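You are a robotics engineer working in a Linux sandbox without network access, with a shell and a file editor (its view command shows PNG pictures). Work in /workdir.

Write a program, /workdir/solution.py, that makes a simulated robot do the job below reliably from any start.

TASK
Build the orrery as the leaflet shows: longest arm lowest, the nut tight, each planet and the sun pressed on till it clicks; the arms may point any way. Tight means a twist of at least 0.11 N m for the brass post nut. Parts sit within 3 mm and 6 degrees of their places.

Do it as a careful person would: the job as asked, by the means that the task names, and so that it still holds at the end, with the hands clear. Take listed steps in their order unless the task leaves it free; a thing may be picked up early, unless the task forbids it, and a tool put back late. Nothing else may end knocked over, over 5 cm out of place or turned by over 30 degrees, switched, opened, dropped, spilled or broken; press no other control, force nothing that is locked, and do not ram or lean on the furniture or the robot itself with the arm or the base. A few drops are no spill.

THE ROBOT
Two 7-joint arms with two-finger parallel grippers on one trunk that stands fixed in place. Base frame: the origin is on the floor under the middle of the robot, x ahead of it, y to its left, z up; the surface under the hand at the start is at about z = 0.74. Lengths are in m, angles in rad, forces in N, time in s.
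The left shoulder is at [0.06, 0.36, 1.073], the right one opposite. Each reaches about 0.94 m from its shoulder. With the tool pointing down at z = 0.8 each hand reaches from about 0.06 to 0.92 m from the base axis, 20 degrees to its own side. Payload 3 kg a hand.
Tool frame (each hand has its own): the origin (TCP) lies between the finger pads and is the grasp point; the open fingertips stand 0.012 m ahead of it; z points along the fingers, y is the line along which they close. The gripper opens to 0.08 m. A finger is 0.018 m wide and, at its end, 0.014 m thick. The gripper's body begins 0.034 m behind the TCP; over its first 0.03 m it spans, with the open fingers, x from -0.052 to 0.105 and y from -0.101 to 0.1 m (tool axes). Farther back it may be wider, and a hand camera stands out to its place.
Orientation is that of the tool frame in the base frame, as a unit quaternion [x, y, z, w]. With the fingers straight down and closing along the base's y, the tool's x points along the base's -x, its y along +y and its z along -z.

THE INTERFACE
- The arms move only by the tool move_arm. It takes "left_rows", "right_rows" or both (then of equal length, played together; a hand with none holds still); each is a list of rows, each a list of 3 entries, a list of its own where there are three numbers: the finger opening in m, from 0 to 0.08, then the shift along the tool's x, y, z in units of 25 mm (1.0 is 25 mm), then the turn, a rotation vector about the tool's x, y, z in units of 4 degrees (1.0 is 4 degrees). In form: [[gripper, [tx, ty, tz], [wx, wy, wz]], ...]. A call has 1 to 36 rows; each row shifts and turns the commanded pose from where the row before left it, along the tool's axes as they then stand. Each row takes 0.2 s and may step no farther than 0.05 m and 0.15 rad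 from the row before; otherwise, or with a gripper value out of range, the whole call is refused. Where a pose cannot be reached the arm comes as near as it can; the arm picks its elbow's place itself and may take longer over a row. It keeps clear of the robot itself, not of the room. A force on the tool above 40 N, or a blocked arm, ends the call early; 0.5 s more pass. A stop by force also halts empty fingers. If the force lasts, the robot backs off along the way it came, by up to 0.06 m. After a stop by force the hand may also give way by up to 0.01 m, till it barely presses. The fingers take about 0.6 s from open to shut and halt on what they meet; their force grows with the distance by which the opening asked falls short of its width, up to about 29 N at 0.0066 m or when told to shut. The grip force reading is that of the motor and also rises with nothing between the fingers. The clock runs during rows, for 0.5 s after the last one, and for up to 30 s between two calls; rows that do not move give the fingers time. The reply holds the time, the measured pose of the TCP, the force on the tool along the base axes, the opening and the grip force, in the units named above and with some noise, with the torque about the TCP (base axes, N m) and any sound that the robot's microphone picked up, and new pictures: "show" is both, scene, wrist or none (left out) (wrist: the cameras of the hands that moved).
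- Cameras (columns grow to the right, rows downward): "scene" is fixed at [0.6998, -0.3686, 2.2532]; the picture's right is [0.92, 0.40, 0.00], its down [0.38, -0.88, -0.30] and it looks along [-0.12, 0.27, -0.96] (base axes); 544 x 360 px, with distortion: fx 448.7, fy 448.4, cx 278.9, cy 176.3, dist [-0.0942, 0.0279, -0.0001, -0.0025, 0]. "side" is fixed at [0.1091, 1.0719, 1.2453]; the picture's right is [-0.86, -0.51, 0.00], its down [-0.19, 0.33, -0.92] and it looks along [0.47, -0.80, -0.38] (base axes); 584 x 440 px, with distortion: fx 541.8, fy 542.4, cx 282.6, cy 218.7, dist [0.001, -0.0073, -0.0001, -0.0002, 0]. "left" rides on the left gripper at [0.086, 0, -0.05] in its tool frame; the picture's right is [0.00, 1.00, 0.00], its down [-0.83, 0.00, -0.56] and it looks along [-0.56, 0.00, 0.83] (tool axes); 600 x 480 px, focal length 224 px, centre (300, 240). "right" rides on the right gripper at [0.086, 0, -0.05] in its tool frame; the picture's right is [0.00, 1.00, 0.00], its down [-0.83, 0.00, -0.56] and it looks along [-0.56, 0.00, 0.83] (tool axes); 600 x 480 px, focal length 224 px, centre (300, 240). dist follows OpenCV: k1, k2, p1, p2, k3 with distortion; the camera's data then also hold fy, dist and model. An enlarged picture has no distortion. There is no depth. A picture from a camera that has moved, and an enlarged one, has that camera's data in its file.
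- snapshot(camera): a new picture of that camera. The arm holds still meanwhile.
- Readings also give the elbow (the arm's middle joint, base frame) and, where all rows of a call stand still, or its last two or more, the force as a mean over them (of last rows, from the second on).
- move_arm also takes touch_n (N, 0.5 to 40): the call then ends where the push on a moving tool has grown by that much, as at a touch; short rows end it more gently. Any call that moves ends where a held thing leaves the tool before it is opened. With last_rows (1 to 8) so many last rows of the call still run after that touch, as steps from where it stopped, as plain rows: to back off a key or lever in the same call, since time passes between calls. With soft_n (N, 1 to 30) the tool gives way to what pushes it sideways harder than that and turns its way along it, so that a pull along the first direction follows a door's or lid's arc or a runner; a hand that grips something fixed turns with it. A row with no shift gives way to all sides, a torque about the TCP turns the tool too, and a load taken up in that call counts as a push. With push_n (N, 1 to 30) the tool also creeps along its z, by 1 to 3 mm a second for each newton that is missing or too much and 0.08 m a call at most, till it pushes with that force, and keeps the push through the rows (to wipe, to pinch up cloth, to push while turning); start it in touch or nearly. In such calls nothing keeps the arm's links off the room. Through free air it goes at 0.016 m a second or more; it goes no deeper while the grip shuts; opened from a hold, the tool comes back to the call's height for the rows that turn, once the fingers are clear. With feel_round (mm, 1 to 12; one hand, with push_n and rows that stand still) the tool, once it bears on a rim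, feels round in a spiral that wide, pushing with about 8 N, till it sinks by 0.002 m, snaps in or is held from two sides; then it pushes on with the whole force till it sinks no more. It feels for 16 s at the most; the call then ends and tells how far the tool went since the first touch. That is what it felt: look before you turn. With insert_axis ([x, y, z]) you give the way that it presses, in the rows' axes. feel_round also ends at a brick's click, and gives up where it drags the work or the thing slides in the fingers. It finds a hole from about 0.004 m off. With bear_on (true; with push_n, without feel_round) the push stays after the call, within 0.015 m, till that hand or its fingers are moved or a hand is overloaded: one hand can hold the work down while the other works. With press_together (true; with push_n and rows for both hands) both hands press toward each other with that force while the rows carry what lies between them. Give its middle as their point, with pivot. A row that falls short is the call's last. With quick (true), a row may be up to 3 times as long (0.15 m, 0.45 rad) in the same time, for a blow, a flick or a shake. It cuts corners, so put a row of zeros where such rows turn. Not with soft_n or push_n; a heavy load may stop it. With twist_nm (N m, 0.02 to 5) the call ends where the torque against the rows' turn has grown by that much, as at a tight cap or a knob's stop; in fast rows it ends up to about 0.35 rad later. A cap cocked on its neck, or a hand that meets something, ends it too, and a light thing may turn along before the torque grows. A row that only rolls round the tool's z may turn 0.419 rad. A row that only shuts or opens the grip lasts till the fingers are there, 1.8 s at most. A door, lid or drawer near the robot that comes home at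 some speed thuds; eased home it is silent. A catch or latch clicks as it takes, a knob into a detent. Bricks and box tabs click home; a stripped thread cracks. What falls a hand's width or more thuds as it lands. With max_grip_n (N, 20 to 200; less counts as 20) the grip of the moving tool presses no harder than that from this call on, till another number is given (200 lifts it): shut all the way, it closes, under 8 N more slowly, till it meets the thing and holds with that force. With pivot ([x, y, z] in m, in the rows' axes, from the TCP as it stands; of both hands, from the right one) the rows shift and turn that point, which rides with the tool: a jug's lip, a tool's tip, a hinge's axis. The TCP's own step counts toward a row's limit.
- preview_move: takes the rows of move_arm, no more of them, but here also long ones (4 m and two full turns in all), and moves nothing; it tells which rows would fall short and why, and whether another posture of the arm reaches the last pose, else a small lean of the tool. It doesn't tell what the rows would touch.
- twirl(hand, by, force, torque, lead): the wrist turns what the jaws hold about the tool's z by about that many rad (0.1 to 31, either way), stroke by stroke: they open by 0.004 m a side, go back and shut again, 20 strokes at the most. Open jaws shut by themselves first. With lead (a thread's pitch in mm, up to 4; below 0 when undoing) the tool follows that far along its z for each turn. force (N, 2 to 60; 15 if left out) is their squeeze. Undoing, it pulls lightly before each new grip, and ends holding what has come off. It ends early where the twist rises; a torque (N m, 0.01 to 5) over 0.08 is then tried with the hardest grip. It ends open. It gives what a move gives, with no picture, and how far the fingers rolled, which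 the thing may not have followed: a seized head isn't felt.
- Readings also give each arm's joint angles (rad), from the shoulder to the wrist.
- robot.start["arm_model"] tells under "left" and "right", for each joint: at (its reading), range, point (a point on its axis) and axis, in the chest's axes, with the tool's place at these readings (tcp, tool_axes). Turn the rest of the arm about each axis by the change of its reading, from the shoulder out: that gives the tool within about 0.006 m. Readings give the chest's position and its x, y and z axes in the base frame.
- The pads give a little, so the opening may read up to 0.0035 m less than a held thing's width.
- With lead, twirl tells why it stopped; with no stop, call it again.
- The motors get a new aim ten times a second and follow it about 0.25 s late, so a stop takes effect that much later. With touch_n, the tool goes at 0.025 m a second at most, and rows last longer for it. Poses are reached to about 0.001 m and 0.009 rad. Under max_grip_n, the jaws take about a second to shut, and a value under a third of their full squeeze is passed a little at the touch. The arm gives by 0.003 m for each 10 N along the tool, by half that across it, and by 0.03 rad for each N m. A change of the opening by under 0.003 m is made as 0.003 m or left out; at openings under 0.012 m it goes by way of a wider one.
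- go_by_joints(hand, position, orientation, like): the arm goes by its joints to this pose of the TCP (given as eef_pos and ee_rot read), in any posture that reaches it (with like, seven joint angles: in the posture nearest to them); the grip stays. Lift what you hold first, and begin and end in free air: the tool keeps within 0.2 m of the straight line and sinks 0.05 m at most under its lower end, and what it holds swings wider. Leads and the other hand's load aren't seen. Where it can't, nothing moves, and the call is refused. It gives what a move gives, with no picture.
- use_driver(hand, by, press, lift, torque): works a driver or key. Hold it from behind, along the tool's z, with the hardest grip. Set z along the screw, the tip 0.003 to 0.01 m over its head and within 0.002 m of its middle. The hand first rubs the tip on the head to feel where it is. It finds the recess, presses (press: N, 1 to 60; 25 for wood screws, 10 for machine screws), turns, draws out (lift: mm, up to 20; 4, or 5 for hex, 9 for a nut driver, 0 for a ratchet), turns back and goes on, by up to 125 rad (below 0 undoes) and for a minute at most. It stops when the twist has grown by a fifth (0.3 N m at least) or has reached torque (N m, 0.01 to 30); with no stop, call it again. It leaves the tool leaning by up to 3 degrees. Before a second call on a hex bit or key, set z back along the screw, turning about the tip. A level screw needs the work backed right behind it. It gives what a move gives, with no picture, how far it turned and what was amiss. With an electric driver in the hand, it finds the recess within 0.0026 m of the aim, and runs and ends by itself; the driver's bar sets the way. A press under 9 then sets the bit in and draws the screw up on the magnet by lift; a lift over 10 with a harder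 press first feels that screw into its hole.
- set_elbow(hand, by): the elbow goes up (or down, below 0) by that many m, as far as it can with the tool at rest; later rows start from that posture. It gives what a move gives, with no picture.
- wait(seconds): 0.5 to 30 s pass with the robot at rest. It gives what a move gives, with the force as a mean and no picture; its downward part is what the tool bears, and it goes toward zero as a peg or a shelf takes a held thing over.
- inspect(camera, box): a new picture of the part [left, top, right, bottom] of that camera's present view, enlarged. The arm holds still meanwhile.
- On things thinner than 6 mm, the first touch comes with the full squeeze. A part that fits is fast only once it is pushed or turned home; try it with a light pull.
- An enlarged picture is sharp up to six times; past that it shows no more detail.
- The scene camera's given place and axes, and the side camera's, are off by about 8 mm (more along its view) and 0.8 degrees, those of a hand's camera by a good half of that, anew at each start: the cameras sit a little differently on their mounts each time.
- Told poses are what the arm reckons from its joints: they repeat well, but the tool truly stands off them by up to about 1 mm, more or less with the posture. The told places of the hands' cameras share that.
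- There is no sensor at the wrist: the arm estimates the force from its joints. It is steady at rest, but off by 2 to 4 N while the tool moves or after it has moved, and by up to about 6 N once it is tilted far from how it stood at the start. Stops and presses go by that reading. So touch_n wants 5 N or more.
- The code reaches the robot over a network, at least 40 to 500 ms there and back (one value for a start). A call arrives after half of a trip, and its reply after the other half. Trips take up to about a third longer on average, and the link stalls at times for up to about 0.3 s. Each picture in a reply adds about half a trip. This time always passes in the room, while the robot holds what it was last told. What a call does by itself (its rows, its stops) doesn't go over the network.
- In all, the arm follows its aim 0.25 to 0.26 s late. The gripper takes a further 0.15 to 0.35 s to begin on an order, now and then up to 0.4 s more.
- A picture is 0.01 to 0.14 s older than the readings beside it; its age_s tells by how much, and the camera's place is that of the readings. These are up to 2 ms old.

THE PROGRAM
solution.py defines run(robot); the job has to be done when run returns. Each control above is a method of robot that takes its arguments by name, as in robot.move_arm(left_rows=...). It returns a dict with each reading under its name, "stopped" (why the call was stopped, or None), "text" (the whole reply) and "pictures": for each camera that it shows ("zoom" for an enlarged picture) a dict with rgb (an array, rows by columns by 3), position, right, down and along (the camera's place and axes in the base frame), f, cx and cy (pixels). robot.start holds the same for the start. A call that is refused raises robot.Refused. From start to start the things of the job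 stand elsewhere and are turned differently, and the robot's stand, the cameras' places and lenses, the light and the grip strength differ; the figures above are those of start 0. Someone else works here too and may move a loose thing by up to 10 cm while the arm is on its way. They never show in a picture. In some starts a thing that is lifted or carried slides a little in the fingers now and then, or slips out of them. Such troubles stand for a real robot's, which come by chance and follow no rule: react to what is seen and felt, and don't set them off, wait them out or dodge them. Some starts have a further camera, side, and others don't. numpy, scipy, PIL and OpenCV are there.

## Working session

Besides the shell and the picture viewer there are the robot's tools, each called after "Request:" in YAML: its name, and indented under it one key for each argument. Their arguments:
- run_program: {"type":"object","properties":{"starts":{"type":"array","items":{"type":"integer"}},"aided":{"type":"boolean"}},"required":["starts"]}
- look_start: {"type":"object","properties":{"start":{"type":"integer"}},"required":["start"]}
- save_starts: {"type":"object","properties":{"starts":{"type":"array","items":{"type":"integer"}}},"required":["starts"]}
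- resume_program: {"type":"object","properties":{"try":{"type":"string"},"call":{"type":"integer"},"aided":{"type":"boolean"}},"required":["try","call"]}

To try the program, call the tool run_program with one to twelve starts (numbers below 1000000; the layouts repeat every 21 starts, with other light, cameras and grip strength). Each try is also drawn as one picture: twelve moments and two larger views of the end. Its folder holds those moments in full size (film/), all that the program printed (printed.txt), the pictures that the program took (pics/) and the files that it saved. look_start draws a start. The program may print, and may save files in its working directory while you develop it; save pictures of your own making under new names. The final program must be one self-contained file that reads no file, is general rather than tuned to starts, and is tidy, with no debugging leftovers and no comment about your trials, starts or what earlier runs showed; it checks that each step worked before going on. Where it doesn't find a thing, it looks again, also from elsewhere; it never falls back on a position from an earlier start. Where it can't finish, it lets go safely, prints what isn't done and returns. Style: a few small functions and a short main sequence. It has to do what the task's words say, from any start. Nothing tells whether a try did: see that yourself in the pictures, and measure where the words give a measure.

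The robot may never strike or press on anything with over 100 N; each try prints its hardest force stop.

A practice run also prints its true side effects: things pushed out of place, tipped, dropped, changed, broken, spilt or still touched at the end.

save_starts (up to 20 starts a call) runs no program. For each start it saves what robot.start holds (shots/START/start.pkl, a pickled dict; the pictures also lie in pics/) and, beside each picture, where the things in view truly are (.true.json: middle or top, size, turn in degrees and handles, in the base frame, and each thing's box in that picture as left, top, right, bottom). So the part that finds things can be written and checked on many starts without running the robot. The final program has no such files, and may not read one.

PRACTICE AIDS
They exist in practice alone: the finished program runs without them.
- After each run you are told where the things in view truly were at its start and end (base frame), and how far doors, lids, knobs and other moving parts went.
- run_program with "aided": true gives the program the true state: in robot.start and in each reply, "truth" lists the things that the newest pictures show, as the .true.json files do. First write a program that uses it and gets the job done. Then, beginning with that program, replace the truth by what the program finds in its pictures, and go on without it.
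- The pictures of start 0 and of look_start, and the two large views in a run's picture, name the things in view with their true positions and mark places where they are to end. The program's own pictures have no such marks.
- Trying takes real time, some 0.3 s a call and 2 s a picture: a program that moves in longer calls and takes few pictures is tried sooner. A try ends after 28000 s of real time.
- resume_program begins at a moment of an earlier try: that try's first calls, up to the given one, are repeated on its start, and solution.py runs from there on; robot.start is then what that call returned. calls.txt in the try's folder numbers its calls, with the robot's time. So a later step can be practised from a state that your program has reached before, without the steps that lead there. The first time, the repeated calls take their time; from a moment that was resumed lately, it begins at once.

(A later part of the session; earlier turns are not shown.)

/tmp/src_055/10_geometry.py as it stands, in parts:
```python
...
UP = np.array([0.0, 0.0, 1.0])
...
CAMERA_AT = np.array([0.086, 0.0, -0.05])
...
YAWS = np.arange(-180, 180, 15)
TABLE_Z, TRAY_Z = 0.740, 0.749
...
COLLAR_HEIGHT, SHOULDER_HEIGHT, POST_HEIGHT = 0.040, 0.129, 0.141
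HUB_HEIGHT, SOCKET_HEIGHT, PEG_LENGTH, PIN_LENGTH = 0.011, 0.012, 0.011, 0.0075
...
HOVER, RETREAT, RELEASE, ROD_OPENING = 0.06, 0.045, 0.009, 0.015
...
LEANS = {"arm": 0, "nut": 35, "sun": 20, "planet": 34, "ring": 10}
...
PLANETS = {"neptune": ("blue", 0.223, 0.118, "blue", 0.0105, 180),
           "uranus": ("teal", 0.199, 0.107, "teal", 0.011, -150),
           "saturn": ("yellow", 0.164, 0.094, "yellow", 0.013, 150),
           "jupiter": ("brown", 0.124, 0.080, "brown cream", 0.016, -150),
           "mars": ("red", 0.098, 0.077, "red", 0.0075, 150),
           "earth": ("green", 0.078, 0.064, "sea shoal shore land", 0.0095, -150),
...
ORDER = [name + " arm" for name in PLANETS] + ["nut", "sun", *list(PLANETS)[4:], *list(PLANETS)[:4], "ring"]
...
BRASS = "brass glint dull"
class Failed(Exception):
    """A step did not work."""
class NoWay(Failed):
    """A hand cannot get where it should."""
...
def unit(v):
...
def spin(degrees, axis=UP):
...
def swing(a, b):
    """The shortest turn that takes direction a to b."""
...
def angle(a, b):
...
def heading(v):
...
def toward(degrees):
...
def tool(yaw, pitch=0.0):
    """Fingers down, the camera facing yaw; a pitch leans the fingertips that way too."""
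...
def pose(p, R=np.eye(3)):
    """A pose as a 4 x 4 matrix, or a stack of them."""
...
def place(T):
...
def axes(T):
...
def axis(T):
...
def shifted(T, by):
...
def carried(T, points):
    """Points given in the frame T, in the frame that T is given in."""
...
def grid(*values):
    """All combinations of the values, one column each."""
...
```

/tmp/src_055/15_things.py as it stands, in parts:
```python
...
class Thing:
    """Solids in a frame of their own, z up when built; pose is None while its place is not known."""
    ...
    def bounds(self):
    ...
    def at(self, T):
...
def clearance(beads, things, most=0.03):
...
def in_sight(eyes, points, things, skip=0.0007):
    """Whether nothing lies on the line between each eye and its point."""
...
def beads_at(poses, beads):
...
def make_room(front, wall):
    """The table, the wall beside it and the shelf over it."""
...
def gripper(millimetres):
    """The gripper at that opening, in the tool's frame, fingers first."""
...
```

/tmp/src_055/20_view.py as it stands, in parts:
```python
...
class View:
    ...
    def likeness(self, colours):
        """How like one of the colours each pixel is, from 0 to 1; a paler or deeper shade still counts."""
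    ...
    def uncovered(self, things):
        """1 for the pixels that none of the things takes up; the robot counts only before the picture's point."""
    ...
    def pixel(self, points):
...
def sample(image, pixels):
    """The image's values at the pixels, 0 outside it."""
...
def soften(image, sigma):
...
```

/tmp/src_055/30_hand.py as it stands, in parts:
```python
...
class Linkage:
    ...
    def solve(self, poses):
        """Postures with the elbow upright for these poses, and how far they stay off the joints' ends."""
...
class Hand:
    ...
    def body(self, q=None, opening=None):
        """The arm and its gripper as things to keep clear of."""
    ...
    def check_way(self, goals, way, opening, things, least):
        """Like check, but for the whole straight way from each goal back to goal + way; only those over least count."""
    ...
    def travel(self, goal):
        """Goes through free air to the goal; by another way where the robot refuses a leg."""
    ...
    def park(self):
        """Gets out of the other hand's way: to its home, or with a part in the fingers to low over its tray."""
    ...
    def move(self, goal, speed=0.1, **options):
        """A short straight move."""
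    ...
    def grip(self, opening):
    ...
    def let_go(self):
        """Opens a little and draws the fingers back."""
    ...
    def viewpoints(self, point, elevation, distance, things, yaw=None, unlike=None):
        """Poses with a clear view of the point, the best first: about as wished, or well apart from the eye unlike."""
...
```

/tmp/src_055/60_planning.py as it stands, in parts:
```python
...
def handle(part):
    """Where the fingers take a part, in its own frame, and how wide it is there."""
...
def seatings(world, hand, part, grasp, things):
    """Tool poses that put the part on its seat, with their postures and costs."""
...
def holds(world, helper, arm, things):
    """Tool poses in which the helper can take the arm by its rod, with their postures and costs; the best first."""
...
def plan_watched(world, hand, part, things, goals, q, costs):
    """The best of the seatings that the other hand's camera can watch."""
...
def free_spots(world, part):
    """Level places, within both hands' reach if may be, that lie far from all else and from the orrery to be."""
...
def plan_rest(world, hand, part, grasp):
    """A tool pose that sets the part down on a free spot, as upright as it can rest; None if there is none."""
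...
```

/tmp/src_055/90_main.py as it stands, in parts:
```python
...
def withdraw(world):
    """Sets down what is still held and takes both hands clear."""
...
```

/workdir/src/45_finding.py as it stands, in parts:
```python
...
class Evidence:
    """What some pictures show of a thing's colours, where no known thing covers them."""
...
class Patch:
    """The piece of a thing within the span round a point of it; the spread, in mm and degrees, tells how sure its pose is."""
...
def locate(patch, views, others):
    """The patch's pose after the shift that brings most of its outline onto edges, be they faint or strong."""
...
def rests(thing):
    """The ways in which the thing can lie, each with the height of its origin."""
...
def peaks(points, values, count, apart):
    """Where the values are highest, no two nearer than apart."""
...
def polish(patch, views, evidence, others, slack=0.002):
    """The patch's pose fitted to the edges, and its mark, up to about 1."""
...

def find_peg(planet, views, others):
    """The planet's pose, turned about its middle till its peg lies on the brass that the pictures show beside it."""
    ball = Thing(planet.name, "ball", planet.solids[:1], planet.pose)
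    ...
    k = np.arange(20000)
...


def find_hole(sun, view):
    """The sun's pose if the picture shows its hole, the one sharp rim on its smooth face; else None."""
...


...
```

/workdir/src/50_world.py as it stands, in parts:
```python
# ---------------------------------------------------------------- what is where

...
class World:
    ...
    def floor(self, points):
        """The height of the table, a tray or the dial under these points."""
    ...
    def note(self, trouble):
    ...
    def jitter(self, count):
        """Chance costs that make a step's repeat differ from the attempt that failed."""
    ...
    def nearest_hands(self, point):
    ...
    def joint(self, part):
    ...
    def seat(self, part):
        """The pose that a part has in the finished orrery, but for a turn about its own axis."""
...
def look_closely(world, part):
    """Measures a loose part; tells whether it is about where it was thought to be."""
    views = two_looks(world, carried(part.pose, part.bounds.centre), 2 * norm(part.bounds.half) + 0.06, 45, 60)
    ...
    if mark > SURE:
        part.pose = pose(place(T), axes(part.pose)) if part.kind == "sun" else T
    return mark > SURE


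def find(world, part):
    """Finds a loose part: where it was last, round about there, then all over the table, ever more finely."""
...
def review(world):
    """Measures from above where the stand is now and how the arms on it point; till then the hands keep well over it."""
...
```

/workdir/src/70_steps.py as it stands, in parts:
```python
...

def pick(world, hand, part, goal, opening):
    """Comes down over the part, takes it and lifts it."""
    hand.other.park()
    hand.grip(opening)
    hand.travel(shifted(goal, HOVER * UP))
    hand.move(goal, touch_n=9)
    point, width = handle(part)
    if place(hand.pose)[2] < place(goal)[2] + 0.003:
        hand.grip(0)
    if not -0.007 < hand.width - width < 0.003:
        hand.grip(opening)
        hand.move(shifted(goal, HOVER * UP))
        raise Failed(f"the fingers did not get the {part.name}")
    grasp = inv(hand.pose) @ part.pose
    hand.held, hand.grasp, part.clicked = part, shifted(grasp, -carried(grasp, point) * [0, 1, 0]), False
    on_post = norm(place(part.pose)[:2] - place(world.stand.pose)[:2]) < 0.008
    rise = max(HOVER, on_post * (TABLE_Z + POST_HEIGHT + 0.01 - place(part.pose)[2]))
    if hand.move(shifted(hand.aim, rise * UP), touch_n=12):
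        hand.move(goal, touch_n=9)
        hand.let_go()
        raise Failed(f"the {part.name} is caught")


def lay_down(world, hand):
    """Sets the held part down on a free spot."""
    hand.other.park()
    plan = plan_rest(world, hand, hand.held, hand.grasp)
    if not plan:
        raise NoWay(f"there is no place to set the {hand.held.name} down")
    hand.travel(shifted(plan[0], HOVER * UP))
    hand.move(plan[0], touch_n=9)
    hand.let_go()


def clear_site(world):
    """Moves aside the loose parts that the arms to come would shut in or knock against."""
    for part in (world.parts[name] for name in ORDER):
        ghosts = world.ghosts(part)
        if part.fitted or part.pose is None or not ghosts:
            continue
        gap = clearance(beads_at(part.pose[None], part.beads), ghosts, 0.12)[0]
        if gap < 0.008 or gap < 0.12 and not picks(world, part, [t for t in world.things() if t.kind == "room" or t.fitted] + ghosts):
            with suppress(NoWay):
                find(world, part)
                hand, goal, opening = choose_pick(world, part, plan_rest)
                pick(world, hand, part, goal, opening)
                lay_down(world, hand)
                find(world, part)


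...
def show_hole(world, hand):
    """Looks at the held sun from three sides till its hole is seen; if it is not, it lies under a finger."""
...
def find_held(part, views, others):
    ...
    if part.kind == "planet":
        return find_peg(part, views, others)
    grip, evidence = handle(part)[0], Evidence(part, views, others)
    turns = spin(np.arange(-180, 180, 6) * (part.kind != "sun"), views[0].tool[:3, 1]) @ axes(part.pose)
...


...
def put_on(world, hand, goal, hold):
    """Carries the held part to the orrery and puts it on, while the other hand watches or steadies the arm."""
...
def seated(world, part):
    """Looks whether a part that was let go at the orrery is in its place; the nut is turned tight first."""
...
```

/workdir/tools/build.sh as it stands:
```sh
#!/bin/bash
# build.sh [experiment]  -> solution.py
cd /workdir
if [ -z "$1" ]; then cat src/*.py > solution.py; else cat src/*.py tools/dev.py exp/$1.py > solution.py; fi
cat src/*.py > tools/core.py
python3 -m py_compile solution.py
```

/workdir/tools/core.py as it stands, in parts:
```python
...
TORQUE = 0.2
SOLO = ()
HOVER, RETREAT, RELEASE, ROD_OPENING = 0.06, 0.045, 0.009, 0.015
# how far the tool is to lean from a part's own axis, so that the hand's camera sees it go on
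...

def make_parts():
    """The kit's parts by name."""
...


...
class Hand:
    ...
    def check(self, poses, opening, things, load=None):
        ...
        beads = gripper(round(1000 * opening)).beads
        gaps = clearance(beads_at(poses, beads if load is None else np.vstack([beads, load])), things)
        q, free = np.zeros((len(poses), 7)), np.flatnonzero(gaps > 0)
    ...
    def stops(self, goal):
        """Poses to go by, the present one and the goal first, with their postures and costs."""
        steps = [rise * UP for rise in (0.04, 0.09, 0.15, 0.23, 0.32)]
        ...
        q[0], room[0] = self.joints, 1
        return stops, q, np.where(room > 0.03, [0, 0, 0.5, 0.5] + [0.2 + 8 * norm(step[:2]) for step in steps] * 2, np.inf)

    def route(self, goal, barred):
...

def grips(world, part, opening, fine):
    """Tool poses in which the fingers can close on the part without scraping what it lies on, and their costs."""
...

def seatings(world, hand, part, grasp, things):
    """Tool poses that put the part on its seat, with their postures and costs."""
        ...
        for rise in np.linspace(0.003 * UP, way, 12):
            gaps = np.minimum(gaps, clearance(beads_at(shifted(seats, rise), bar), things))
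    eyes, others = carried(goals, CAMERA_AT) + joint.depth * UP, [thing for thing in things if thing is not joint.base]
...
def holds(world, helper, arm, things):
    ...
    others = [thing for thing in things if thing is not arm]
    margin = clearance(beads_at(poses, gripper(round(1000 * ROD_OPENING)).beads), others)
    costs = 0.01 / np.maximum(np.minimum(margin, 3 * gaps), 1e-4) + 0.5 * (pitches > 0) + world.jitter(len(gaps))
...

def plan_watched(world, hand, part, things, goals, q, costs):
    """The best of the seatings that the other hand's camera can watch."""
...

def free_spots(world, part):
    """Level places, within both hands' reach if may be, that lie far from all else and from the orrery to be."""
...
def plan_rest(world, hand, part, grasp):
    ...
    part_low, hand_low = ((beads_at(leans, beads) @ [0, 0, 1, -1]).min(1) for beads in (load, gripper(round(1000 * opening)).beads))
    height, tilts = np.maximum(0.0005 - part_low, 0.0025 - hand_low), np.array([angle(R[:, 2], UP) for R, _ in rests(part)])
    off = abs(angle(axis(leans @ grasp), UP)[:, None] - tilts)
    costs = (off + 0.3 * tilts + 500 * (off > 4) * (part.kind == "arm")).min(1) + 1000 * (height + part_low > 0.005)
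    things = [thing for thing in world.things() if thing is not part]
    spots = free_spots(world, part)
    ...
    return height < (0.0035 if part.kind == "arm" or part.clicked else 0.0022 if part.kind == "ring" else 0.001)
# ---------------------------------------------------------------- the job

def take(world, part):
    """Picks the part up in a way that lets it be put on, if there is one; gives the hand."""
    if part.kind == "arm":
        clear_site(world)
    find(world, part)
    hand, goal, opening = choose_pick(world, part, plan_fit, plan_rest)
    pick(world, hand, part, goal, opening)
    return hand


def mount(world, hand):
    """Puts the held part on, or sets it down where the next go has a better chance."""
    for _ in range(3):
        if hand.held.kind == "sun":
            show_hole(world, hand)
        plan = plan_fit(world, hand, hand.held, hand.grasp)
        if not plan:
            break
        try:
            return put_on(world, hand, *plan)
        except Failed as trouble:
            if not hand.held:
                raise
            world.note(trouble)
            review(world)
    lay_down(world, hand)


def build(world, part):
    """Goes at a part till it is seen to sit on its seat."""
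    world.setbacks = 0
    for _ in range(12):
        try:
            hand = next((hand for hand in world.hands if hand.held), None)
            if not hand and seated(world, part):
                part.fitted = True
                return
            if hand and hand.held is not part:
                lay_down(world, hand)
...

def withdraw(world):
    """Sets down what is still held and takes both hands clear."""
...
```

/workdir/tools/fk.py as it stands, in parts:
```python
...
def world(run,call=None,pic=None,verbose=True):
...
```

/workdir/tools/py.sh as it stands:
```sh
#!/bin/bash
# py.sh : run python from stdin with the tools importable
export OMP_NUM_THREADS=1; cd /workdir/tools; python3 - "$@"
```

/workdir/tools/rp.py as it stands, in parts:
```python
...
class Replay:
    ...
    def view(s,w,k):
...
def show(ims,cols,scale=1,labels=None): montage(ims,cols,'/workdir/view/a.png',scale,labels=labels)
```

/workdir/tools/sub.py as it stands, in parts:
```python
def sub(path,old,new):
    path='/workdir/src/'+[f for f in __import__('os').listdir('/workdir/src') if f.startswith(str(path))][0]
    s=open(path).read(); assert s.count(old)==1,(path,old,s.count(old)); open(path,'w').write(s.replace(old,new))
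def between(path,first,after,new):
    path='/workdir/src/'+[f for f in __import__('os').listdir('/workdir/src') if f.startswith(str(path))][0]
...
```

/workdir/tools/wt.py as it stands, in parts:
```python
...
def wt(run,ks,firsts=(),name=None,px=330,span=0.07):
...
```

```bash
cd /workdir; tools/py.sh <<'E'
from sub import *
sub(10,'SOLO = ()\n','')
sub(15,'''def make_parts():''','''def gaps_at(poses, beads, things, most=0.03):
    """How far the beads stay from the things in each of the poses, up to most."""
    batches = np.array_split(poses, len(poses) * len(beads) // 100000 + 1)
    return np.concatenate([clearance(beads_at(batch, beads), things, most) for batch in batches])


def make_parts():''')
sub(30,"gaps = clearance(beads_at(poses, beads if load is None else np.vstack([beads, load])), things)","gaps = gaps_at(poses, beads if load is None else np.vstack([beads, load]), things)")
sub(30,'''        return stops, q, np.where(room > 0.03, [0, 0, 0.5, 0.5] + [0.2 + 8 * norm(step[:2]) for step in steps] * 2, np.inf)
''','''        costs = np.array([0, 0, 0.5, 0.5] + [0.2 + 8 * norm(step[:2]) for step in steps] * 2)
        if self.held:
            costs += 2 * (carried(stops @ self.grasp, self.held.bounds.centre)[:, 0] < self.world.corner[0] + 0.05)
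        return stops, q, np.where(room > 0.03, costs, np.inf)
''')
sub(30,'''"""Poses to go by, the present one and the goal first, with their postures and costs."""''','''"""Poses to go by, the present one and the goal first, with their postures and costs; a load is to stay over the table."""''')
between(60,'def grips(','def seatings(','''def handles(part):
    """The handle, then the other places along a nut or an arm's rod at which it can be taken."""
    point, width = handle(part)
    if part.kind == "arm":
        return [(point, width)] + [(point - down * UP, 0.006) for down in np.arange(0.018, point[2] - 0.014, 0.014)]
    return [(point, width)] + [(height * UP, width) for height in (0.011, 0.03, 0.002) if part.kind == "nut"]


def pinched(part, poses, opening):
    """How wide the part is in the path of the closing fingers, in each of the tool's poses."""
    beads = part.beads[norm(carried(part.pose, part.beads[:, :3]) - place(poses[0]), axis=1) < 0.05]
    x, y, z, r = np.moveaxis(beads_at(inv(poses) @ part.pose, beads), -1, 0)
    met = (abs(x) < 0.009 + 0.7 * r) & (z < 0.0116 + 0.7 * r) & (abs(y) - r < opening / 2)
    return 2 * ((abs(y) + r) * met).max(-1)


def grips(world, part, point, width, opening, fine):
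    """Tool poses in which the fingers can close on that point of the part without scraping the floor, and their costs."""
    centre, bar, pole = carried(part.pose, point), part.pose[:3, 0], axis(part.pose)
    yaws, pitches = grid(np.arange(0, 360, 5 if fine else 15), np.arange(-54, 55, 9) if fine else np.arange(-33, 34, 11))
    R = tool(yaws + heading(pole if abs(pole[2]) < 0.7 else bar), pitches)
    if part.kind not in ("planet", "sun"):
        R = R[abs(90 - angle(R[..., 1], pole)) < 14.5]
        R = swing(R[..., 1], unit(np.cross(pole, np.cross(R[..., 1], pole)))) @ R
    k, aside = grid(np.arange(len(R)), np.linspace(-0.006, 0.006, 7) if fine else [0])
    R, centres = R[k], centre + aside[:, None] * R[k, :, 0]
    across = np.linspace(width / 2, opening / 2 + 0.016, 4)
    tips = carried(pose(centres, R), np.column_stack(grid([-0.009, 0.009], [*across, *-across], [0.0116])))
    lift = np.maximum((world.floor(tips) + 0.0013 - tips[..., 2]).max(1), 0.0025)
    poses = pose(centres + lift[:, None] * UP, R)
    (x, y, z), (beside, _, ahead) = (pole @ R).T, carried(inv(poses), centre).T
    costs = abs(np.degrees(np.arctan2(-x, -z)) - LEANS[part.kind]) / 20 + 6 * abs(y) + lift / 0.005 + abs(aside) / 0.002
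    if part.kind == "arm":
        costs += (90 - abs(90 - angle(R[..., 1], bar))) / 15
    good = np.flatnonzero((abs(beside) < 0.007) & (ahead < 0.0105) & (abs(y) < 0.9))
    good = good[pinched(part, poses[good], opening) < width + 0.002] if len(good) else good
    return poses[good], costs[good] + 300 * norm(point - handle(part)[0])


def way_out(world, part):
    """The shortest slide that takes the part from under the arms on the post, nil as a rule; None if there is none."""
    others = [thing for thing in world.things() if thing is not part]
    arms, rises = [t for t in others if t.kind == "arm" and t.fitted], np.arange(0.008, 0.13, 0.005)[:, None] * UP
    lengths, ways = grid([0.02, 0.04, 0.06, 0.09, 0.13], YAWS)
    for slide in [np.zeros(3), *lengths[:, None] * toward(ways)]:
        if gaps_at(shifted(part.pose, slide + rises), part.beads, arms).min() > 0.002 + 0.004 * slide.any():
            along = shifted(part.pose, np.linspace(0 * slide, slide, 26) + SKIM * UP)
            if not slide.any() or gaps_at(along, part.beads, others).min() > 0.0005:
                return slide
    return None


def picks(world, part, things, fine=False):
    """The ways to pick the part up from among the things, as hand, pose and opening; the best first."""
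    found, others, slide = [], [thing for thing in things if thing is not part], way_out(world, part)
    if slide is None:
        return []
    for (point, width), (spare, penalty) in product(handles(part)[:9 if fine else 1], [(0.016, 0), (0.009, 2)][fine:]):
        opening = width + spare
        poses, costs = grips(world, part, point, width, opening, fine)
        margin = gaps_at(shifted(poses, 0.005 * UP), gripper(round(1000 * opening)).beads, others, 0.006)
        costs = costs + penalty + (0.006 - margin) / 0.001 + world.jitter(len(costs))
        best = np.argsort(np.where(margin > 0, costs, np.inf))[:min(400, (margin > 0).sum())]
        for rank, hand in enumerate(world.nearest_hands(place(part.pose)) if len(best) else []):
            gaps = hand.check_way(poses[best], HOVER * UP, opening, things + hand.other.parked, 0.0003)[1]
            for start, way in ((SKIM * UP, slide), (SKIM * UP + slide, HOVER * UP)) * int(slide.any()):
                gaps = np.minimum(gaps, hand.check_way(shifted(poses[best], start), way, opening, others, 0.0003)[1])
            found += [(costs[k] + 0.3 * rank, hand, poses[k], opening) for k in best[gaps > 0.0003]]
    return [choice[1:] for choice in sorted(found, key=lambda choice: choice[0])]


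def choose_pick(world, part, plans):
    """The best way to pick the part up that lets the first plan work, or else the next; None if there is none."""
    for fine in (False, True):
        choices = picks(world, part, world.things(), fine)
        for plan in plans:
            tried = set()
            for hand, T, opening in choices:
                grasp = inv(T) @ part.pose
                sort = hand, *np.round(6 * axes(grasp)[:, 0 if part.kind == "arm" else 2]), round(6 * grasp[0, 2])
                if sort not in tried and len(tried) < 24 and plan(world, hand, part, grasp):
                    return hand, T, opening
                tried.add(sort)
    return None


def strokes(world, part, way):
    """The ways in which shut fingers can push the part that way, as hand, first pose and last pose; the best first."""
    others, middle = [thing for thing in world.things() if thing is not part], carried(part.pose, part.solids[0].centre)
    turned, pitches, lows, back = grid(YAWS[::3], np.arange(-44, 45, 22), [0.002, 0.011, 0.024], [0.016, 0.024, 0.034])
    R = tool(heading(way) + turned, pitches)
    heights = TABLE_Z + lows + abs(R[:, 2]) @ [0.009, 0, 0.0116]
    middles = pose(middle * [1, 1, 0] + heights[:, None] * UP, R)
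    starts = shifted(middles, -(part.solids[0].half[0] + back)[:, None] * unit(way))
    ends = shifted(middles, way - (part.solids[0].half[0] + 0.012) * unit(way))
    found = []
    for hand in world.hands:
        gaps = np.minimum(hand.check_way(starts, HOVER * UP, 0, world.things() + hand.other.parked, 0.001)[1],
                          hand.check_way(ends, place(starts) - place(ends), 0, others, 0.001)[1])
        good = (gaps > 0.001) & (gaps_at(middles, gripper(0).beads, [part]) < -0.002)
        costs = 100 * lows + abs(pitches) / 40 + angle(R[..., 1], way) % 90 / 45 + 0.002 / np.maximum(gaps, 1e-4)
        found += [(costs[k] + world.jitter(1)[0], hand, starts[k], ends[k]) for k in np.flatnonzero(good)]
    return [stroke[1:] for stroke in sorted(found, key=lambda stroke: stroke[0])]


def plan_nudge(world, part):
    """The stroke that pushes the part to where there are the most ways to pick it up; None if there is none."""
    others, options = [thing for thing in world.things() if thing is not part], []
    for way in 0.035 * toward(YAWS[::2] + 15 * world.setbacks):
        path = shifted(part.pose, np.linspace(0.2 * way, way, 8) + 0.003 * UP)
        if gaps_at(path, part.beads, others).min() > 0 and place(path)[-1, 0] > world.corner[0] + 0.03:
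            pushes = strokes(world, part, way)
            if pushes:
                options.append((len(picks(world, part.at(path[-1]), others)) + world.random.random(), pushes[0]))
    return max(options, key=lambda option: option[0])[1] if options else None


''')
sub(10,"HOVER, RETREAT, RELEASE, ROD_OPENING = 0.06, 0.045, 0.009, 0.015","HOVER, SKIM, RETREAT, RELEASE, ROD_OPENING = 0.06, 0.01, 0.045, 0.009, 0.015")
sub(60,"clearance(beads_at(shifted(seats, rise), bar), things)","gaps_at(shifted(seats, rise), bar, things)")
sub(60,"clearance(beads_at(poses, gripper(round(1000 * ROD_OPENING)).beads), others)","gaps_at(poses, gripper(round(1000 * ROD_OPENING)).beads, others)")
between(60,'def plan_watched(','def free_spots(','''def plan_watched(world, hand, part, grasp):
    """The tool's best pose with the part on its seat that the other hand's camera can watch, and no hold; else None."""
    things = [thing for thing in world.things() if thing is not part]
    goals, q, costs = seatings(world, hand, part, grasp, things)
    for k in np.argsort(costs + abs(q - hand.joints).max(1) / 4)[:6]:
        both = things + hand.body(q[k], handle(part)[1] + RELEASE)
        for _ in hand.other.viewpoints(world.mouth(part), 25, 0.2, both, unlike=carried(goals[k], CAMERA_AT)):
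            return goals[k], None
    return None


def plan_steadied(world, hand, part, grasp):
    """The best pair of a planet's seating and the other hand's hold on its arm, both cameras seeing the socket; else None."""
    things, width, plans = [thing for thing in world.things() if thing is not part], handle(part)[1], []
    goals, _, costs = seatings(world, hand, part, grasp, things)
    mouth, eyes = world.mouth(part) + 0.004 * UP, carried(goals, CAMERA_AT) + 0.011 * UP
    for hold, posture, cost in holds(world, hand.other, world.joint(part).base, things)[:30] if len(goals) else []:
        helper, (eye, near) = hand.other.body(posture, ROD_OPENING), carried(hold, [CAMERA_AT - RETREAT * UP, CAMERA_AT])
        helper.append(helper[1].at(hold @ pose(-RETREAT * UP)))
        gaps = hand.check_way(goals, 0.035 * UP, width + RELEASE, helper, 0.005)[1]
        for k in np.flatnonzero(gaps > 0.005):
            over, apart = shifted(goals[k], 0.011 * UP), abs(90 - angle(eye - mouth, eyes[k] - mouth))
            both = [*things, helper[-1], gripper(round(1000 * width)).at(over), part.at(shifted(world.seat(part), 0.011 * UP))]
            *seen, seen_near = in_sight(np.array([eye, eyes[k], near]), mouth, both, 0.004)
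            if apart < 55 and all(seen):
                plans.append((cost + costs[k] + 0.02 / gaps[k] + (apart / 35) ** 2 - 2 * seen_near, goals[k], hold))
        if len(plans) > 20:
            break
    return min(plans, key=lambda plan: plan[0])[1:] if plans else None


def fit_plans(part, attempt):
    """How the part may be put on: a planet with its arm steadied, later also without, the sooner the shorter that is."""
    if part.kind != "planet":
        return [plan_watched]
    return [plan_steadied] + [plan_watched] * (attempt >= (1 if PLANETS[part.name][1] < 0.1 else 4))


''')
between(70,'def pick(','def lay_down(','''def pick(world, hand, part, goal, opening):
    """Comes down over the part, takes it, draws it from under the arms if need be, and lifts it."""
    width, slide = pinched(part, goal[None], opening)[0], way_out(world, part)
    hand.other.park()
    hand.grip(opening)
    hand.travel(shifted(goal, HOVER * UP))
    hand.move(goal, touch_n=9)
    if place(hand.pose)[2] < place(goal)[2] + 0.003:
        hand.grip(0)
    if not max(width - 0.007, 0.002) < hand.width < width + 0.004:
        hand.grip(opening)
        hand.move(shifted(goal, HOVER * UP))
        raise Failed(f"the fingers did not get the {part.name}")
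    grasp = inv(hand.pose) @ part.pose
    hand.held, hand.grasp, part.clicked = part, shifted(grasp, -carried(grasp, handle(part)[0]) * [0, 1, 0]), False
    on_post = norm(place(part.pose)[:2] - place(world.stand.pose)[:2]) < 0.008
    rise = max(HOVER, on_post * (TABLE_Z + POST_HEIGHT + 0.01 - place(part.pose)[2]))
    for step in [SKIM * UP, slide] * int(slide.any()) + [rise * UP]:
        if hand.move(shifted(hand.aim, step), touch_n=12):
            hand.move(shifted(hand.aim, (place(goal) - place(hand.aim)) * UP), touch_n=9)
            hand.let_go()
            raise Failed(f"the {part.name} is caught")


def nudge(world, part):
    """Pushes a part on the table a little way into the open, with shut fingers."""
    plan = place(part.pose)[2] < TABLE_Z + 0.04 and plan_nudge(world, part)
    if not plan:
        raise NoWay(f"no hand gets at the {part.name}")
    hand, start, end = plan
    hand.other.park()
    hand.grip(0)
    hand.travel(shifted(start, HOVER * UP))
    if not hand.move(start, touch_n=9):
        hand.move(end, 0.015, touch_n=9)
        hand.move(start, 0.04)
    hand.move(shifted(start, HOVER * UP))
    part.pose = shifted(part.pose, 0.015 * unit(place(end) - place(start)))


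def fetch(world, part, plans):
    """Finds the part and picks it up so that one of the plans works; gives the hand."""
    for _ in range(4):
        find(world, part)
        choice = choose_pick(world, part, plans)
        if choice:
            pick(world, choice[0], part, *choice[1:])
            return choice[0]
        nudge(world, part)
    raise NoWay(f"no hand can pick up the {part.name}")


''')
between(70,'def clear_site(','# -------','''def clear_site(world):
    """Moves aside the loose parts that the arms to come would shut in or knock against."""
    for part in (world.parts[name] for name in ORDER):
        ghosts, built = world.ghosts(part), [t for t in world.things() if t.kind == "room" or t.fitted]
        if part.fitted or part.pose is None or not ghosts:
            continue
        gap = gaps_at(shifted(part.pose, np.arange(0, 0.13, 0.005)[:, None] * UP), part.beads, ghosts, 0.12).min()
        if gap < 0.008 or gap < 0.12 and not picks(world, part, built + ghosts):
            with suppress(NoWay):
                lay_down(world, fetch(world, part, [plan_rest]))
                find(world, part)


''')
between(90,'# ------','def withdraw(','''

# ---------------------------------------------------------------- the job

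def mount(world, hand, plans):
    """Puts the held part on, or sets it down where the next go has a better chance."""
    for _ in range(3):
        if hand.held.kind == "sun":
            show_hole(world, hand)
        plan = next(filter(None, (plan(world, hand, hand.held, hand.grasp) for plan in plans)), None)
        if not plan:
            break
        try:
            return put_on(world, hand, *plan)
        except Failed as trouble:
            if not hand.held:
                raise
            world.note(trouble)
            review(world)
    lay_down(world, hand)


def build(world, part):
    """Goes at a part till it is seen to sit on its seat."""
    world.setbacks = misses = 0
    for attempt in range(14):
        world.setbacks, plans = max(world.setbacks, attempt - 2), fit_plans(part, attempt)
        try:
            hand = next((hand for hand in world.hands if hand.held), None)
            if hand and hand.held is not part:
                lay_down(world, hand)
            elif hand:
                mount(world, hand, plans)
            elif seated(world, part):
                part.fitted = True
                return
            else:
                if part.kind == "arm":
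                    clear_site(world)
                mount(world, fetch(world, part, plans + [plan_rest]), plans)
        except Failed as trouble:
            misses += isinstance(trouble, Missing)
            if misses > 2:
                raise
            world.note(trouble)
    raise Failed(f"the {part.name} would not go on")


''')
sub(50,'''        part.pose = pose(place(T), axes(part.pose)) if part.kind == "sun" else T
''','''        part.pose = pose(place(T), axes(part.pose)) if part.kind == "sun" else T
        world.room = make_room(world.corner[0], min(world.corner[1], (beads_at(T, part.beads) @ [0, 1, 0, -1]).min()))
''')
sub(50,'''"""Measures a loose part; tells whether it is about where it was thought to be."""''','''"""Measures a loose part, and takes the wall to be no nearer than that; tells whether it is about where it was."""''')
E
tools/build.sh; tools/py.sh <<'E'
from fk import *
import resource,time
def yp(T): return np.round(place(T),3),f"y{heading(np.cross(T[:3, 1], UP)):.0f} p{np.degrees(np.arctan2(-T[2, 0], -T[2, 2])):.0f}"
for r,n,pic in (('55_24','mars arm',None),('55_7','nut',None),('55_13','saturn',None),('55_0','earth arm',109),('55_8','earth',169)):
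    w=world(r,pic=pic,verbose=False); p=w.parts[n]; t=time.time()
    w.room=make_room(w.corner[0], min(w.corner[1], (beads_at(p.pose, p.beads) @ [0, 1, 0, -1]).min()))
    print(r,n,'out',way_out(w,p),'coarse',len(picks(w,p,w.things())),'fine',len(picks(w,p,w.things(),True)),round(time.time()-t,1)); t=time.time()
    c=choose_pick(w,p,fit_plans(p,0)+[plan_rest]); print('   pick',c and (c[0].side,yp(c[1]),round(c[2],3),np.round(carried(inv(p.pose),place(c[1])),3)),round(time.time()-t,1)); t=time.time()
    c=plan_nudge(w,p); print('   nudge',c and (c[0].side,yp(c[1]),yp(c[2])),round(time.time()-t,1),resource.getrusage(0).ru_maxrss//1024)
E
```

```text
55_24 mars arm out [0. 0. 0.] coarse 0 fine 0 0.0
   pick None 0.0
   nudge None 0.0 91
55_7 nut out [0. 0. 0.] coarse 0 fine 345 2.7
   pick ('left', (array([0.722, 0.369, 0.765]), 'y175 p-36'), np.float64(0.031), array([-0.005,  0.001,  0.002])) 4.3
   nudge ('left', (array([0.709, 0.397, 0.776]), 'y90 p-0'), (array([0.709, 0.358, 0.776]), 'y90 p-0')) 13.2 119
55_13 saturn out [0. 0. 0.] coarse 0 fine 0 1.1
   pick None 1.0
   nudge None 3.8 159
55_0 earth arm out [-0.039 -0.01  -0.   ] coarse 0 fine 5 10.3
   pick ('left', (array([0.318, 0.032, 0.802]), 'y-81 p9'), np.float64(0.02), array([0.078, 0.   , 0.06 ])) 10.6
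   nudge ('left', (array([ 0.315, -0.07 ,  0.757]), 'y-120 p-44'), (array([ 0.335, -0.036,  0.757]), 'y-120 p-44')) 7.9 162
55_8 earth out [0. 0. 0.] coarse 2 fine 24 0.4
   pick ('left', (array([0.723, 0.471, 0.76 ]), 'y24 p-11'), np.float64(0.028), array([-0.009, -0.002,  0.004])) 1.2
   nudge ('left', (array([0.71 , 0.449, 0.763]), 'y60 p-0'), (array([0.729, 0.482, 0.763]), 'y60 p-0')) 14.0 162
```

```bash
cd /workdir; tools/py.sh <<'E'
from fk import *
w=world('55_24',verbose=False); p=w.parts['mars arm']; print(p.pose, w.d['truth']['red mars arm'], p.fitted)
for pt,wd in handles(p):
    c=carried(p.pose,pt); ps,cs=grips(w,p,pt,wd,wd+0.009,True); print(c,w.floor(c[None]),len(ps))
print(gaps_at(p.pose[None],p.beads,[w.room]),gaps_at(p.pose[None],p.beads,w.props[:1]))
w=world('55_13',verbose=False); p=w.parts['saturn']; print(w.d['truth']['yellow saturn ball'])
w.room=make_room(w.corner[0], min(w.corner[1], (beads_at(p.pose, p.beads) @ [0, 1, 0, -1]).min()))
ps,cs=grips(w,p,*handle(p),0.041,True); g=gaps_at(ps,gripper(41).beads,w.things()); print(len(ps),np.sort(g)[::-1][:10])
k=np.argsort(-g)[:40]; q,room=w.right.linkage.solve(ps[k]); print(room, clearance(w.right.linkage.beads(q)[0],w.things()))
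E
```

```text
[[-0.355  0.085  0.931  0.483]
 [ 0.93   0.13   0.343  0.421]
 [-0.092  0.988 -0.126  0.763]
 [ 0.     0.     0.     1.   ]] {'name': 'red mars arm', 'centre': [0.503, 0.478, 0.754], 'size': [0.116, 0.025, 0.077], 'yaw': 111.0, 'tilt': 97, 'foot_top_z': [0.732, 0.776]} False
[0.514 0.537 0.745] [0.74] 0
[0.497 0.531 0.748] [0.74] 0
[0.484 0.526 0.749] [0.74] 0
[0.471 0.521 0.751] [0.74] 0
[-0.001] [-0.]
{'name': 'yellow saturn ball', 'centre': [0.763, -0.535, 0.756], 'size': [0.032, 0.032, 0.037], 'yaw': -29.0, 'tilt': 119, 'foot_top_z': [0.731, 0.78]}
3854 [-0.    -0.    -0.    -0.    -0.    -0.002 -0.002 -0.003 -0.003 -0.005]
[0.694 0.053 0.079 0.026 0.055 0.082 0.605 0.604 0.085 0.511 0.199 0.104 0.511 0.249 0.511 0.412 0.3   0.107 0.51  0.252 0.412 0.111 0.304 0.51  0.412 0.114 0.412 0.307
 0.354 0.412 0.117 0.413 0.358 0.308 0.12  0.758 0.129 0.308 0.76  0.331] [0.03  0.03  0.023 0.03  0.028 0.021 0.03  0.03  0.02  0.03  0.017 0.015 0.03  0.013 0.03  0.03  0.008 0.013 0.03  0.011 0.03  0.012 0.006 0.03  0.03  0.011 0.03  0.005
 0.002 0.03  0.009 0.03  0.001 0.03  0.008 0.03  0.006 0.03  0.03  0.005]
```

```bash
cd /workdir; tools/py.sh <<'E'
from sub import *
between(60,'def handles(','def pinched(','''def handles(part):
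    """The handle, then the other places at which a nut or an arm can be taken; each with whether that is end to end."""
    point, width = handle(part)
    others = [(height * UP, width, False) for height in (0.011, 0.03, 0.002) if part.kind == "nut"]
    if part.kind == "arm":
        others = [(point - down * UP, 0.006, False) for down in np.arange(0.018, point[2] - 0.014, 0.014)]
        others.append((part.solids[0].centre, HUB_HEIGHT, True))
    return [(point, width, False), *others]


''')
sub(60,'def grips(world, part, point, width, opening, fine):','def grips(world, part, point, width, endwise, opening, fine):')
sub(60,'''        R = R[abs(90 - angle(R[..., 1], pole)) < 14.5]
        R = swing(R[..., 1], unit(np.cross(pole, np.cross(R[..., 1], pole)))) @ R
''','''        along = (R[..., 1] @ pole)[:, None] * pole
        square = unit(along if endwise else R[..., 1] - along)
        R = (swing(R[..., 1], square) @ R)[angle(R[..., 1], square) < 14.5]
''')
sub(60,"(ahead < 0.0105) & (abs(y) < 0.9))","(ahead < 0.0105))")
sub(60,'''    for (point, width), (spare, penalty) in product(handles(part)[:9 if fine else 1], [(0.016, 0), (0.009, 2)][fine:]):
        opening = width + spare
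        poses, costs = grips(world, part, point, width, opening, fine)
''','''    for grip, (spare, penalty) in product(handles(part)[:None if fine else 1], [(0.016, 0), (0.009, 2)][fine:]):
        opening = grip[1] + spare
        poses, costs = grips(world, part, *grip, opening, fine)
''')
sub(70,"shifted(grasp, -carried(grasp, handle(part)[0]) * [0, 1, 0]), False","shifted(grasp, -place(inv(hand.pose) @ goal) * [0, 1, 0]), False")
between(60,'def plan_nudge(','def seatings(','''def plan_nudge(world, part):
    """The stroke that pushes the part to where there are the most ways to pick it up; None if there is none."""
    others, options = [thing for thing in world.things() if thing is not part], []
    fixed = [thing for thing in others if thing.fitted or thing.name not in ORDER]
    for way in toward(YAWS[::2] + 15 * (world.setbacks % 2)):
        path = shifted(part.pose, np.arange(0.005, 0.036, 0.005)[:, None] * way + 0.003 * UP)
        free = np.cumprod((gaps_at(path, part.beads, fixed) > -0.002) & (place(path)[:, 0] > world.corner[0] + 0.03)).sum()
        for stroke in strokes(world, part, 0.005 * free * way)[:1] if free > 2 else []:
            options.append((len(picks(world, part.at(path[free - 1]), others)) + 3 * world.random.random(), stroke))
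    return max(options, key=lambda option: option[0])[1] if options else None


''')
E
tools/build.sh; cat > /tmp/t1.py <<'E'
from fk import *
import resource,time
def yp(T): return np.round(place(T),3),f"y{heading(np.cross(T[:3, 1], UP)):.0f} p{np.degrees(np.arctan2(-T[2, 0], -T[2, 2])):.0f}"
for r,n,pic in (('55_24','mars arm',None),('55_13','saturn',None),('55_0','earth arm',109)):
    w=world(r,pic=pic,verbose=False); p=w.parts[n]; t=time.time()
    w.room=make_room(w.corner[0], min(w.corner[1], (beads_at(p.pose, p.beads) @ [0, 1, 0, -1]).min()))
    print(r,n,'out',way_out(w,p),'coarse',len(picks(w,p,w.things())),'fine',len(picks(w,p,w.things(),True)),round(time.time()-t,1)); t=time.time()
    c=choose_pick(w,p,fit_plans(p,0)+[plan_rest]); print('   pick',c and (c[0].side,yp(c[1]),round(c[2],3),np.round(carried(inv(p.pose),place(c[1])),3)),round(time.time()-t,1)); t=time.time()
    if c: r_=plan_rest(w,c[0],p,inv(c[1])@p.pose); print('   rest',r_ and (yp(r_[0]),round(angle(axis(r_[0]@inv(c[1])@p.pose),UP))))
    c=plan_nudge(w,p); print('   nudge',c and (c[0].side,yp(c[1]),yp(c[2])),round(time.time()-t,1),resource.getrusage(0).ru_maxrss//1024)
E
tools/py.sh < /tmp/t1.py
```

```text
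55_24 mars arm out [0. 0. 0.] coarse 0 fine 281 1.6
   pick ('left', (array([0.488, 0.423, 0.768]), 'y-70 p-35'), 0.02, array([-0.001,  0.006,  0.005])) 3.6
   rest ((array([0.622, 0.214, 0.815]), 'y30 p-0'), 90)
   nudge ('left', (array([0.473, 0.398, 0.763]), 'y60 p-0'), (array([0.485, 0.419, 0.763]), 'y60 p-0')) 23.0 116
55_13 saturn out [0. 0. 0.] coarse 0 fine 0 1.1
   pick None 1.1
   nudge None 4.0 155
55_0 earth arm out [-0.039 -0.01  -0.   ] coarse 0 fine 5 10.9
   pick ('left', (array([0.318, 0.032, 0.802]), 'y-81 p9'), np.float64(0.02), array([0.078, 0.   , 0.06 ])) 11.2
   rest ((array([ 0.516, -0.124,  0.81 ]), 'y-45 p9'), 0)
   nudge ('left', (array([ 0.315, -0.07 ,  0.757]), 'y-120 p-44'), (array([ 0.335, -0.036,  0.757]), 'y-120 p-44')) 10.3 158
```

```bash
cd /workdir; tools/py.sh <<'E'
from sub import *
sub(60,'''    height, tilts = np.maximum(0.0005 - part_low, 0.0025 - hand_low), np.array([angle(R[:, 2], UP) for R, _ in rests(part)])
    off = abs(angle(axis(leans @ grasp), UP)[:, None] - tilts)
    costs = (off + 0.3 * tilts + 500 * (off > 4) * (part.kind == "arm")).min(1) + 1000 * (height + part_low > 0.005)
''','''    height = np.maximum(0.0005 - part_low, 0.0025 - hand_low)
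    ups, resting = axes(leans @ grasp)[:, 2, None], np.array([R[2] for R, _ in rests(part)])
    tilts = angle(resting, UP)
    off = angle(ups, resting) if part.kind == "arm" else abs(angle(ups, UP) - tilts)
    topples = (off > 4 + tilts / 8) & (part.kind == "arm")
    costs = (off + 0.3 * tilts + 500 * topples).min(1) + 1000 * (height + part_low > 0.005)
''')
E
tools/build.sh; tools/py.sh <<'E'
from fk import *
w=world('55_13',verbose=False); p=w.parts['saturn']
w.room=make_room(w.corner[0], min(w.corner[1], (beads_at(p.pose, p.beads) @ [0, 1, 0, -1]).min()))
print(w.room.solids[1].centre+w.room.solids[1].half)
others=[t for t in w.things() if t is not p]
for y in (0,180):
  for yaw,pi in ((90,-44),(-90,44),(90,-55),(-90,55),(-90,66)):
    T=pose([0.72,-0.536,0.757],tool(yaw,pi)); q,room=w.right.linkage.solve(T[None])
    print(yaw,pi,gaps_at(T[None],gripper(0).beads,others),room,clearance(w.right.linkage.beads(q)[0],others))
  break
E
```

```text
[ 2.    -0.553  2.   ]
90 -44 [-0.019] [0.818] [0.03]
-90 44 [-0.014] [-0.192] [0.03]
90 -55 [0.] [0.769] [0.03]
-90 55 [-0.036] [-0.249] [0.03]
-90 66 [-0.057] [-0.169] [0.024]
```

```bash
cd /workdir; tools/py.sh <<'E'
from sub import *
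sub(60,"np.arange(-44, 45, 22), [0.002","[-58, -44, -22, 0, 22, 44], [0.002")
sub(60,"np.arange(-54, 55, 9) if fine","np.arange(-63, 46, 9) if fine")
E
tools/build.sh; sed -i "s/,('55_0','earth arm',109)//" /tmp/t1.py; tools/py.sh < /tmp/t1.py; sed -n 1,200p tools/sv.py | grep -n "def crop" -A14
```

```text
55_24 mars arm out [0. 0. 0.] coarse 0 fine 281 1.6
   pick ('left', (array([0.488, 0.423, 0.768]), 'y-70 p-35'), 0.02, array([-0.001,  0.006,  0.005])) 3.5
   rest ((array([0.622, 0.214, 0.759]), 'y45 p-40'), 90)
   nudge ('left', (array([0.473, 0.398, 0.763]), 'y60 p-0'), (array([0.485, 0.419, 0.763]), 'y60 p-0')) 25.4 116
55_13 saturn out [0. 0. 0.] coarse 0 fine 0 1.1
   pick None 1.1
   nudge ('right', (array([ 0.721, -0.536,  0.765]), 'y90 p-58'), (array([ 0.768, -0.536,  0.765]), 'y90 p-58')) 5.0 156
22:def crop(view,thing,px=260,about=None,span=None,things=()):
23-    p=carried(thing.pose,thing.bounds.centre if about is None else about); u=view.pixel(p); half=max(24,(span/2 if span else 1.2*norm(thing.bounds.half))*view.f/((p-view.eye)@view.axes[:,2])); k=px/2/half
24-    M=np.array([[k,0,px/2-k*u[0]],[0,k,px/2-k*u[1]]]); im=cv2.warpAffine(view.rgb,M,(px,px),flags=cv2.INTER_CUBIC)
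25-    for t in (thing,*things):
26-      for c,wt in Patch(t,np.zeros(3)).outline(view,[]):
27-        for q in view.pixel(carried(t.pose,c))[wt>0]: cv2.circle(im,tuple(np.round((q*k+M[:,2])*16).astype(int)),10,(255,0,255),-1,cv2.LINE_AA,4)
28-    return im
29-def error(w,part):
30-    """Distance between the truth's middle and that of the found pose, and the tilts."""
31-    key=part.name.split()[0]+(' arm' if part.kind=='arm' else ' ball' if part.kind=='planet' else '')
32-    t=[t for n,t in w.truth.items() if n.endswith(key)]
33-    if not t: return None
34-    return 1000*norm(carried(part.pose,part.bounds.centre)-t[0]['centre']), angle(axis(part.pose),UP)-t[0]['tilt']
```

```bash
cd /workdir; tools/py.sh <<'E'
from sub import *
between(45,'def find_peg(','def find_hole(','''def peg_scores(planet, ways, view, others):
    """How well the peg's brass and edges, and a flange's, show in the picture if the planet's axis points each way."""
    centre, radius, eye = place(planet.pose), planet.solids[0].half[0], unit(view.eye - place(planet.pose))
    mask = view.uncovered([*view.blinds, *[thing for thing in others if thing.kind in ("arm", "nut")]])
    core = centre - ways[:, None] * (radius + np.append(np.linspace(0.001, PEG_LENGTH - 0.001, 8), PEG_LENGTH + 0.0015))[:, None]
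    brass = (soften(view.likeness(BRASS), 0.0009 * view.scale) - 0.35) * mask
    beside = norm(np.cross(unit(core - view.eye), centre - view.eye), axis=-1) > planet.bounds.half[0] + 0.0005
    curves = [curve for solid in planet.solids[1:] for curve in solid.edges(toward(0))]
    points, steps = np.concatenate(curves)[::3], np.concatenate([np.gradient(curve, axis=0) for curve in curves])[::3]
    shown = np.array([in_sight(0.15 * R[:, 2], points, [planet.at(np.eye(4))]) for R in spin(np.arange(0, 181, 5), [0, 1, 0])])
    aside = unit(np.cross(ways, eye))
    poses = pose(centre, np.stack([np.cross(aside, ways), aside, ways], -1))
    pixels, tone = view.pixel(carried(poses, points)), cv2.GaussianBlur(view.tone, (0, 0), 0.00025 * view.scale)
    along = view.pixel(carried(poses, points + steps)) - pixels
    across = 0.0005 * view.scale * unit(along[..., ::-1] * [1, -1])
    edges = np.tanh(norm(sample(tone, pixels + across) - sample(tone, pixels - across), axis=-1) / 2) - 0.4
    weights = shown[np.round(angle(ways, eye) / 5).astype(int)] * norm(along, axis=-1) * sample(mask, pixels)
    return (sample(brass, view.pixel(core)) * beside) @ np.append(np.ones(8), -2) + 400 * (edges * weights).sum(1) / view.scale


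def find_peg(planet, views, others, trust):
    """The planet's pose and its mark, after trying its peg all round; the trust is that in its axis as it was."""
    k, evidence = np.arange(6000)[:, None], Evidence(planet, views, others)
    ways = toward(137.508 * k[:, 0]) * np.sqrt(1 - (k / 3000 - 1) ** 2) + (k / 3000 - 1) * UP
    ball = Thing(planet.name, "ball", planet.solids[:1], planet.pose)
    centred, fits = planet.at(locate(Patch(ball, np.zeros(3), spread=(2.5, 2.5, 2.5)), views, others)), []
    doubts = trust * np.interp(angle(ways, axis(planet.pose)), [0, 5, 20, 180], [0, 0.05, 0.6, 1])
    scores = sum(peg_scores(centred, ways, view, others) for view in views) - 2 * doubts
    for k in {*peaks(ways, scores - scores.min(), 4, 0.2), doubts.argmin()}:
        patch = Patch(planet.at(pose(place(centred.pose), swing(axis(planet.pose), ways[k]) @ axes(planet.pose))), np.zeros(3))
        patch.thing.pose = locate(replace(patch, spread=(2, 2, 2)), views, others)
        T, mark = polish(patch, views, evidence, others, 0.001)
        fits.append((mark - 0.04 * doubts[k], T, mark))
    return max(fits, key=lambda fit: fit[0])[1:]


''')
sub(70,"        return find_peg(part, views, others)\n","        return find_peg(part, views, others, 1)[0]\n")
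E
tools/build.sh; cat > tools/held.py <<'E'
"""afresh watches of a run: lists (run,pic,name)"""
from wt import *
import re,glob,io,contextlib
def afresh(run):
    out=[]
    for d in sorted(glob.glob(f'/workdir/runs/{run:03d}_start*')):
        if not os.path.exists(d+'/log.pkl'): continue
        last=[]
        for l in open(d+'/printed.txt'):
            m=re.match(r'#\d+ pic(\d+)',l)
            if m: last.append(int(m[1]))
            if l.startswith('STEP'): step=l[5:].split(' at ')[0]
            if l.startswith('base '): out.append([f"{run}_{d.split('start')[1]}",last[-2],step,None])
            if l.startswith('watch ') and out and out[-1][3] is None: out[-1][3]=float(l.split()[1])
    return out
E
tools/py.sh <<'E'
import os,held; held.os=os
from held import *
L=[x for x in afresh(55) if x[2] in PLANETS]; print(len(L))
sel=[x for x in L if x[0] in('55_13',) and x[2] in('uranus','saturn','venus')]+[x for x in L if x[0]=='55_9' and x[2]=='venus']
ims=[]
for r,k,n,m in sel:
    print(r,m,end=' '); ims+=wt(r,[k],[k],px=205,span=0.06)
show(ims,6)
E
```

```text
61
55_13 0.79 249 venus     miss [-4.94 -9.2  22.71] 27.2 eye [-0.3  1.9  0.9] grasp [-1.3 -0.1  2.1] 27.4 1.5s
55_13 0.72 253 venus     miss [-2.17 -2.42 20.39] 2.6 eye [1.3 1.  1.6] grasp [-0.3  0.1  0.4] 0.9 1.5s
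55_13 0.76 304 uranus     miss [-9.54  3.71 24.95] 26.8 eye [-0.6  1.6  0.8] grasp [-0.6 -0.   1.2] 27.1 1.5s
55_13 0.75 322 uranus     miss [-2.68 -0.86 23.5 ] 7.4 eye [1.  1.6 0.7] grasp [ 0.8  0.2 -1. ] 7.5 1.4s
55_13 0.84 342 uranus     miss [-17.33   2.3   34.59] 58.1 eye [-2.1  1.   0.8] grasp [-3.1  0.5  0.2] 58.1 1.5s
55_13 0.8 348 uranus     miss [ 1.75 -1.08 22.51] 1.0 eye [-1.3  2.2  0.6] grasp [-1.3  0.   1.6] 1.2 1.6s
55_13 0.49 370 saturn     miss [ 4.33 22.01 40.21] 81.0 eye [ 1.  -0.3  1. ] grasp [ 0.  -0.5  1.4] 81.2 1.8s
55_13 0.55 374 saturn     miss [ 0.17 -6.75 18.57] 22.8 eye [-0.4  0.4  0.4] grasp [-1.6  3.3  2.9] 22.8 1.8s
55_9 0.78 232 venus     miss [ 0.18 -0.46 20.07] 2.8 eye [0.5 1.9 0.9] grasp [-1.6 -0.1  2.6] 2.6 1.4s
55_9 0.67 242 venus     miss [-2.58 -2.03 20.51] 17.4 eye [-0.8 -0.4 -0.4] grasp [-4.1  0.9  4.5] 17.2 1.5s
55_9 0.71 256 venus     miss [-25.71   0.02  35.71] 68.0 eye [-0.   2.   0.1] grasp [ 1.9 -0.2 -1.4] 67.4 1.3s
55_9 0.72 268 venus     miss [-0.5  -4.2  20.04] 3.2 eye [-0.5 -2.4 -0.5] grasp [-1.7 -0.   2.8] 2.5 1.4s
```

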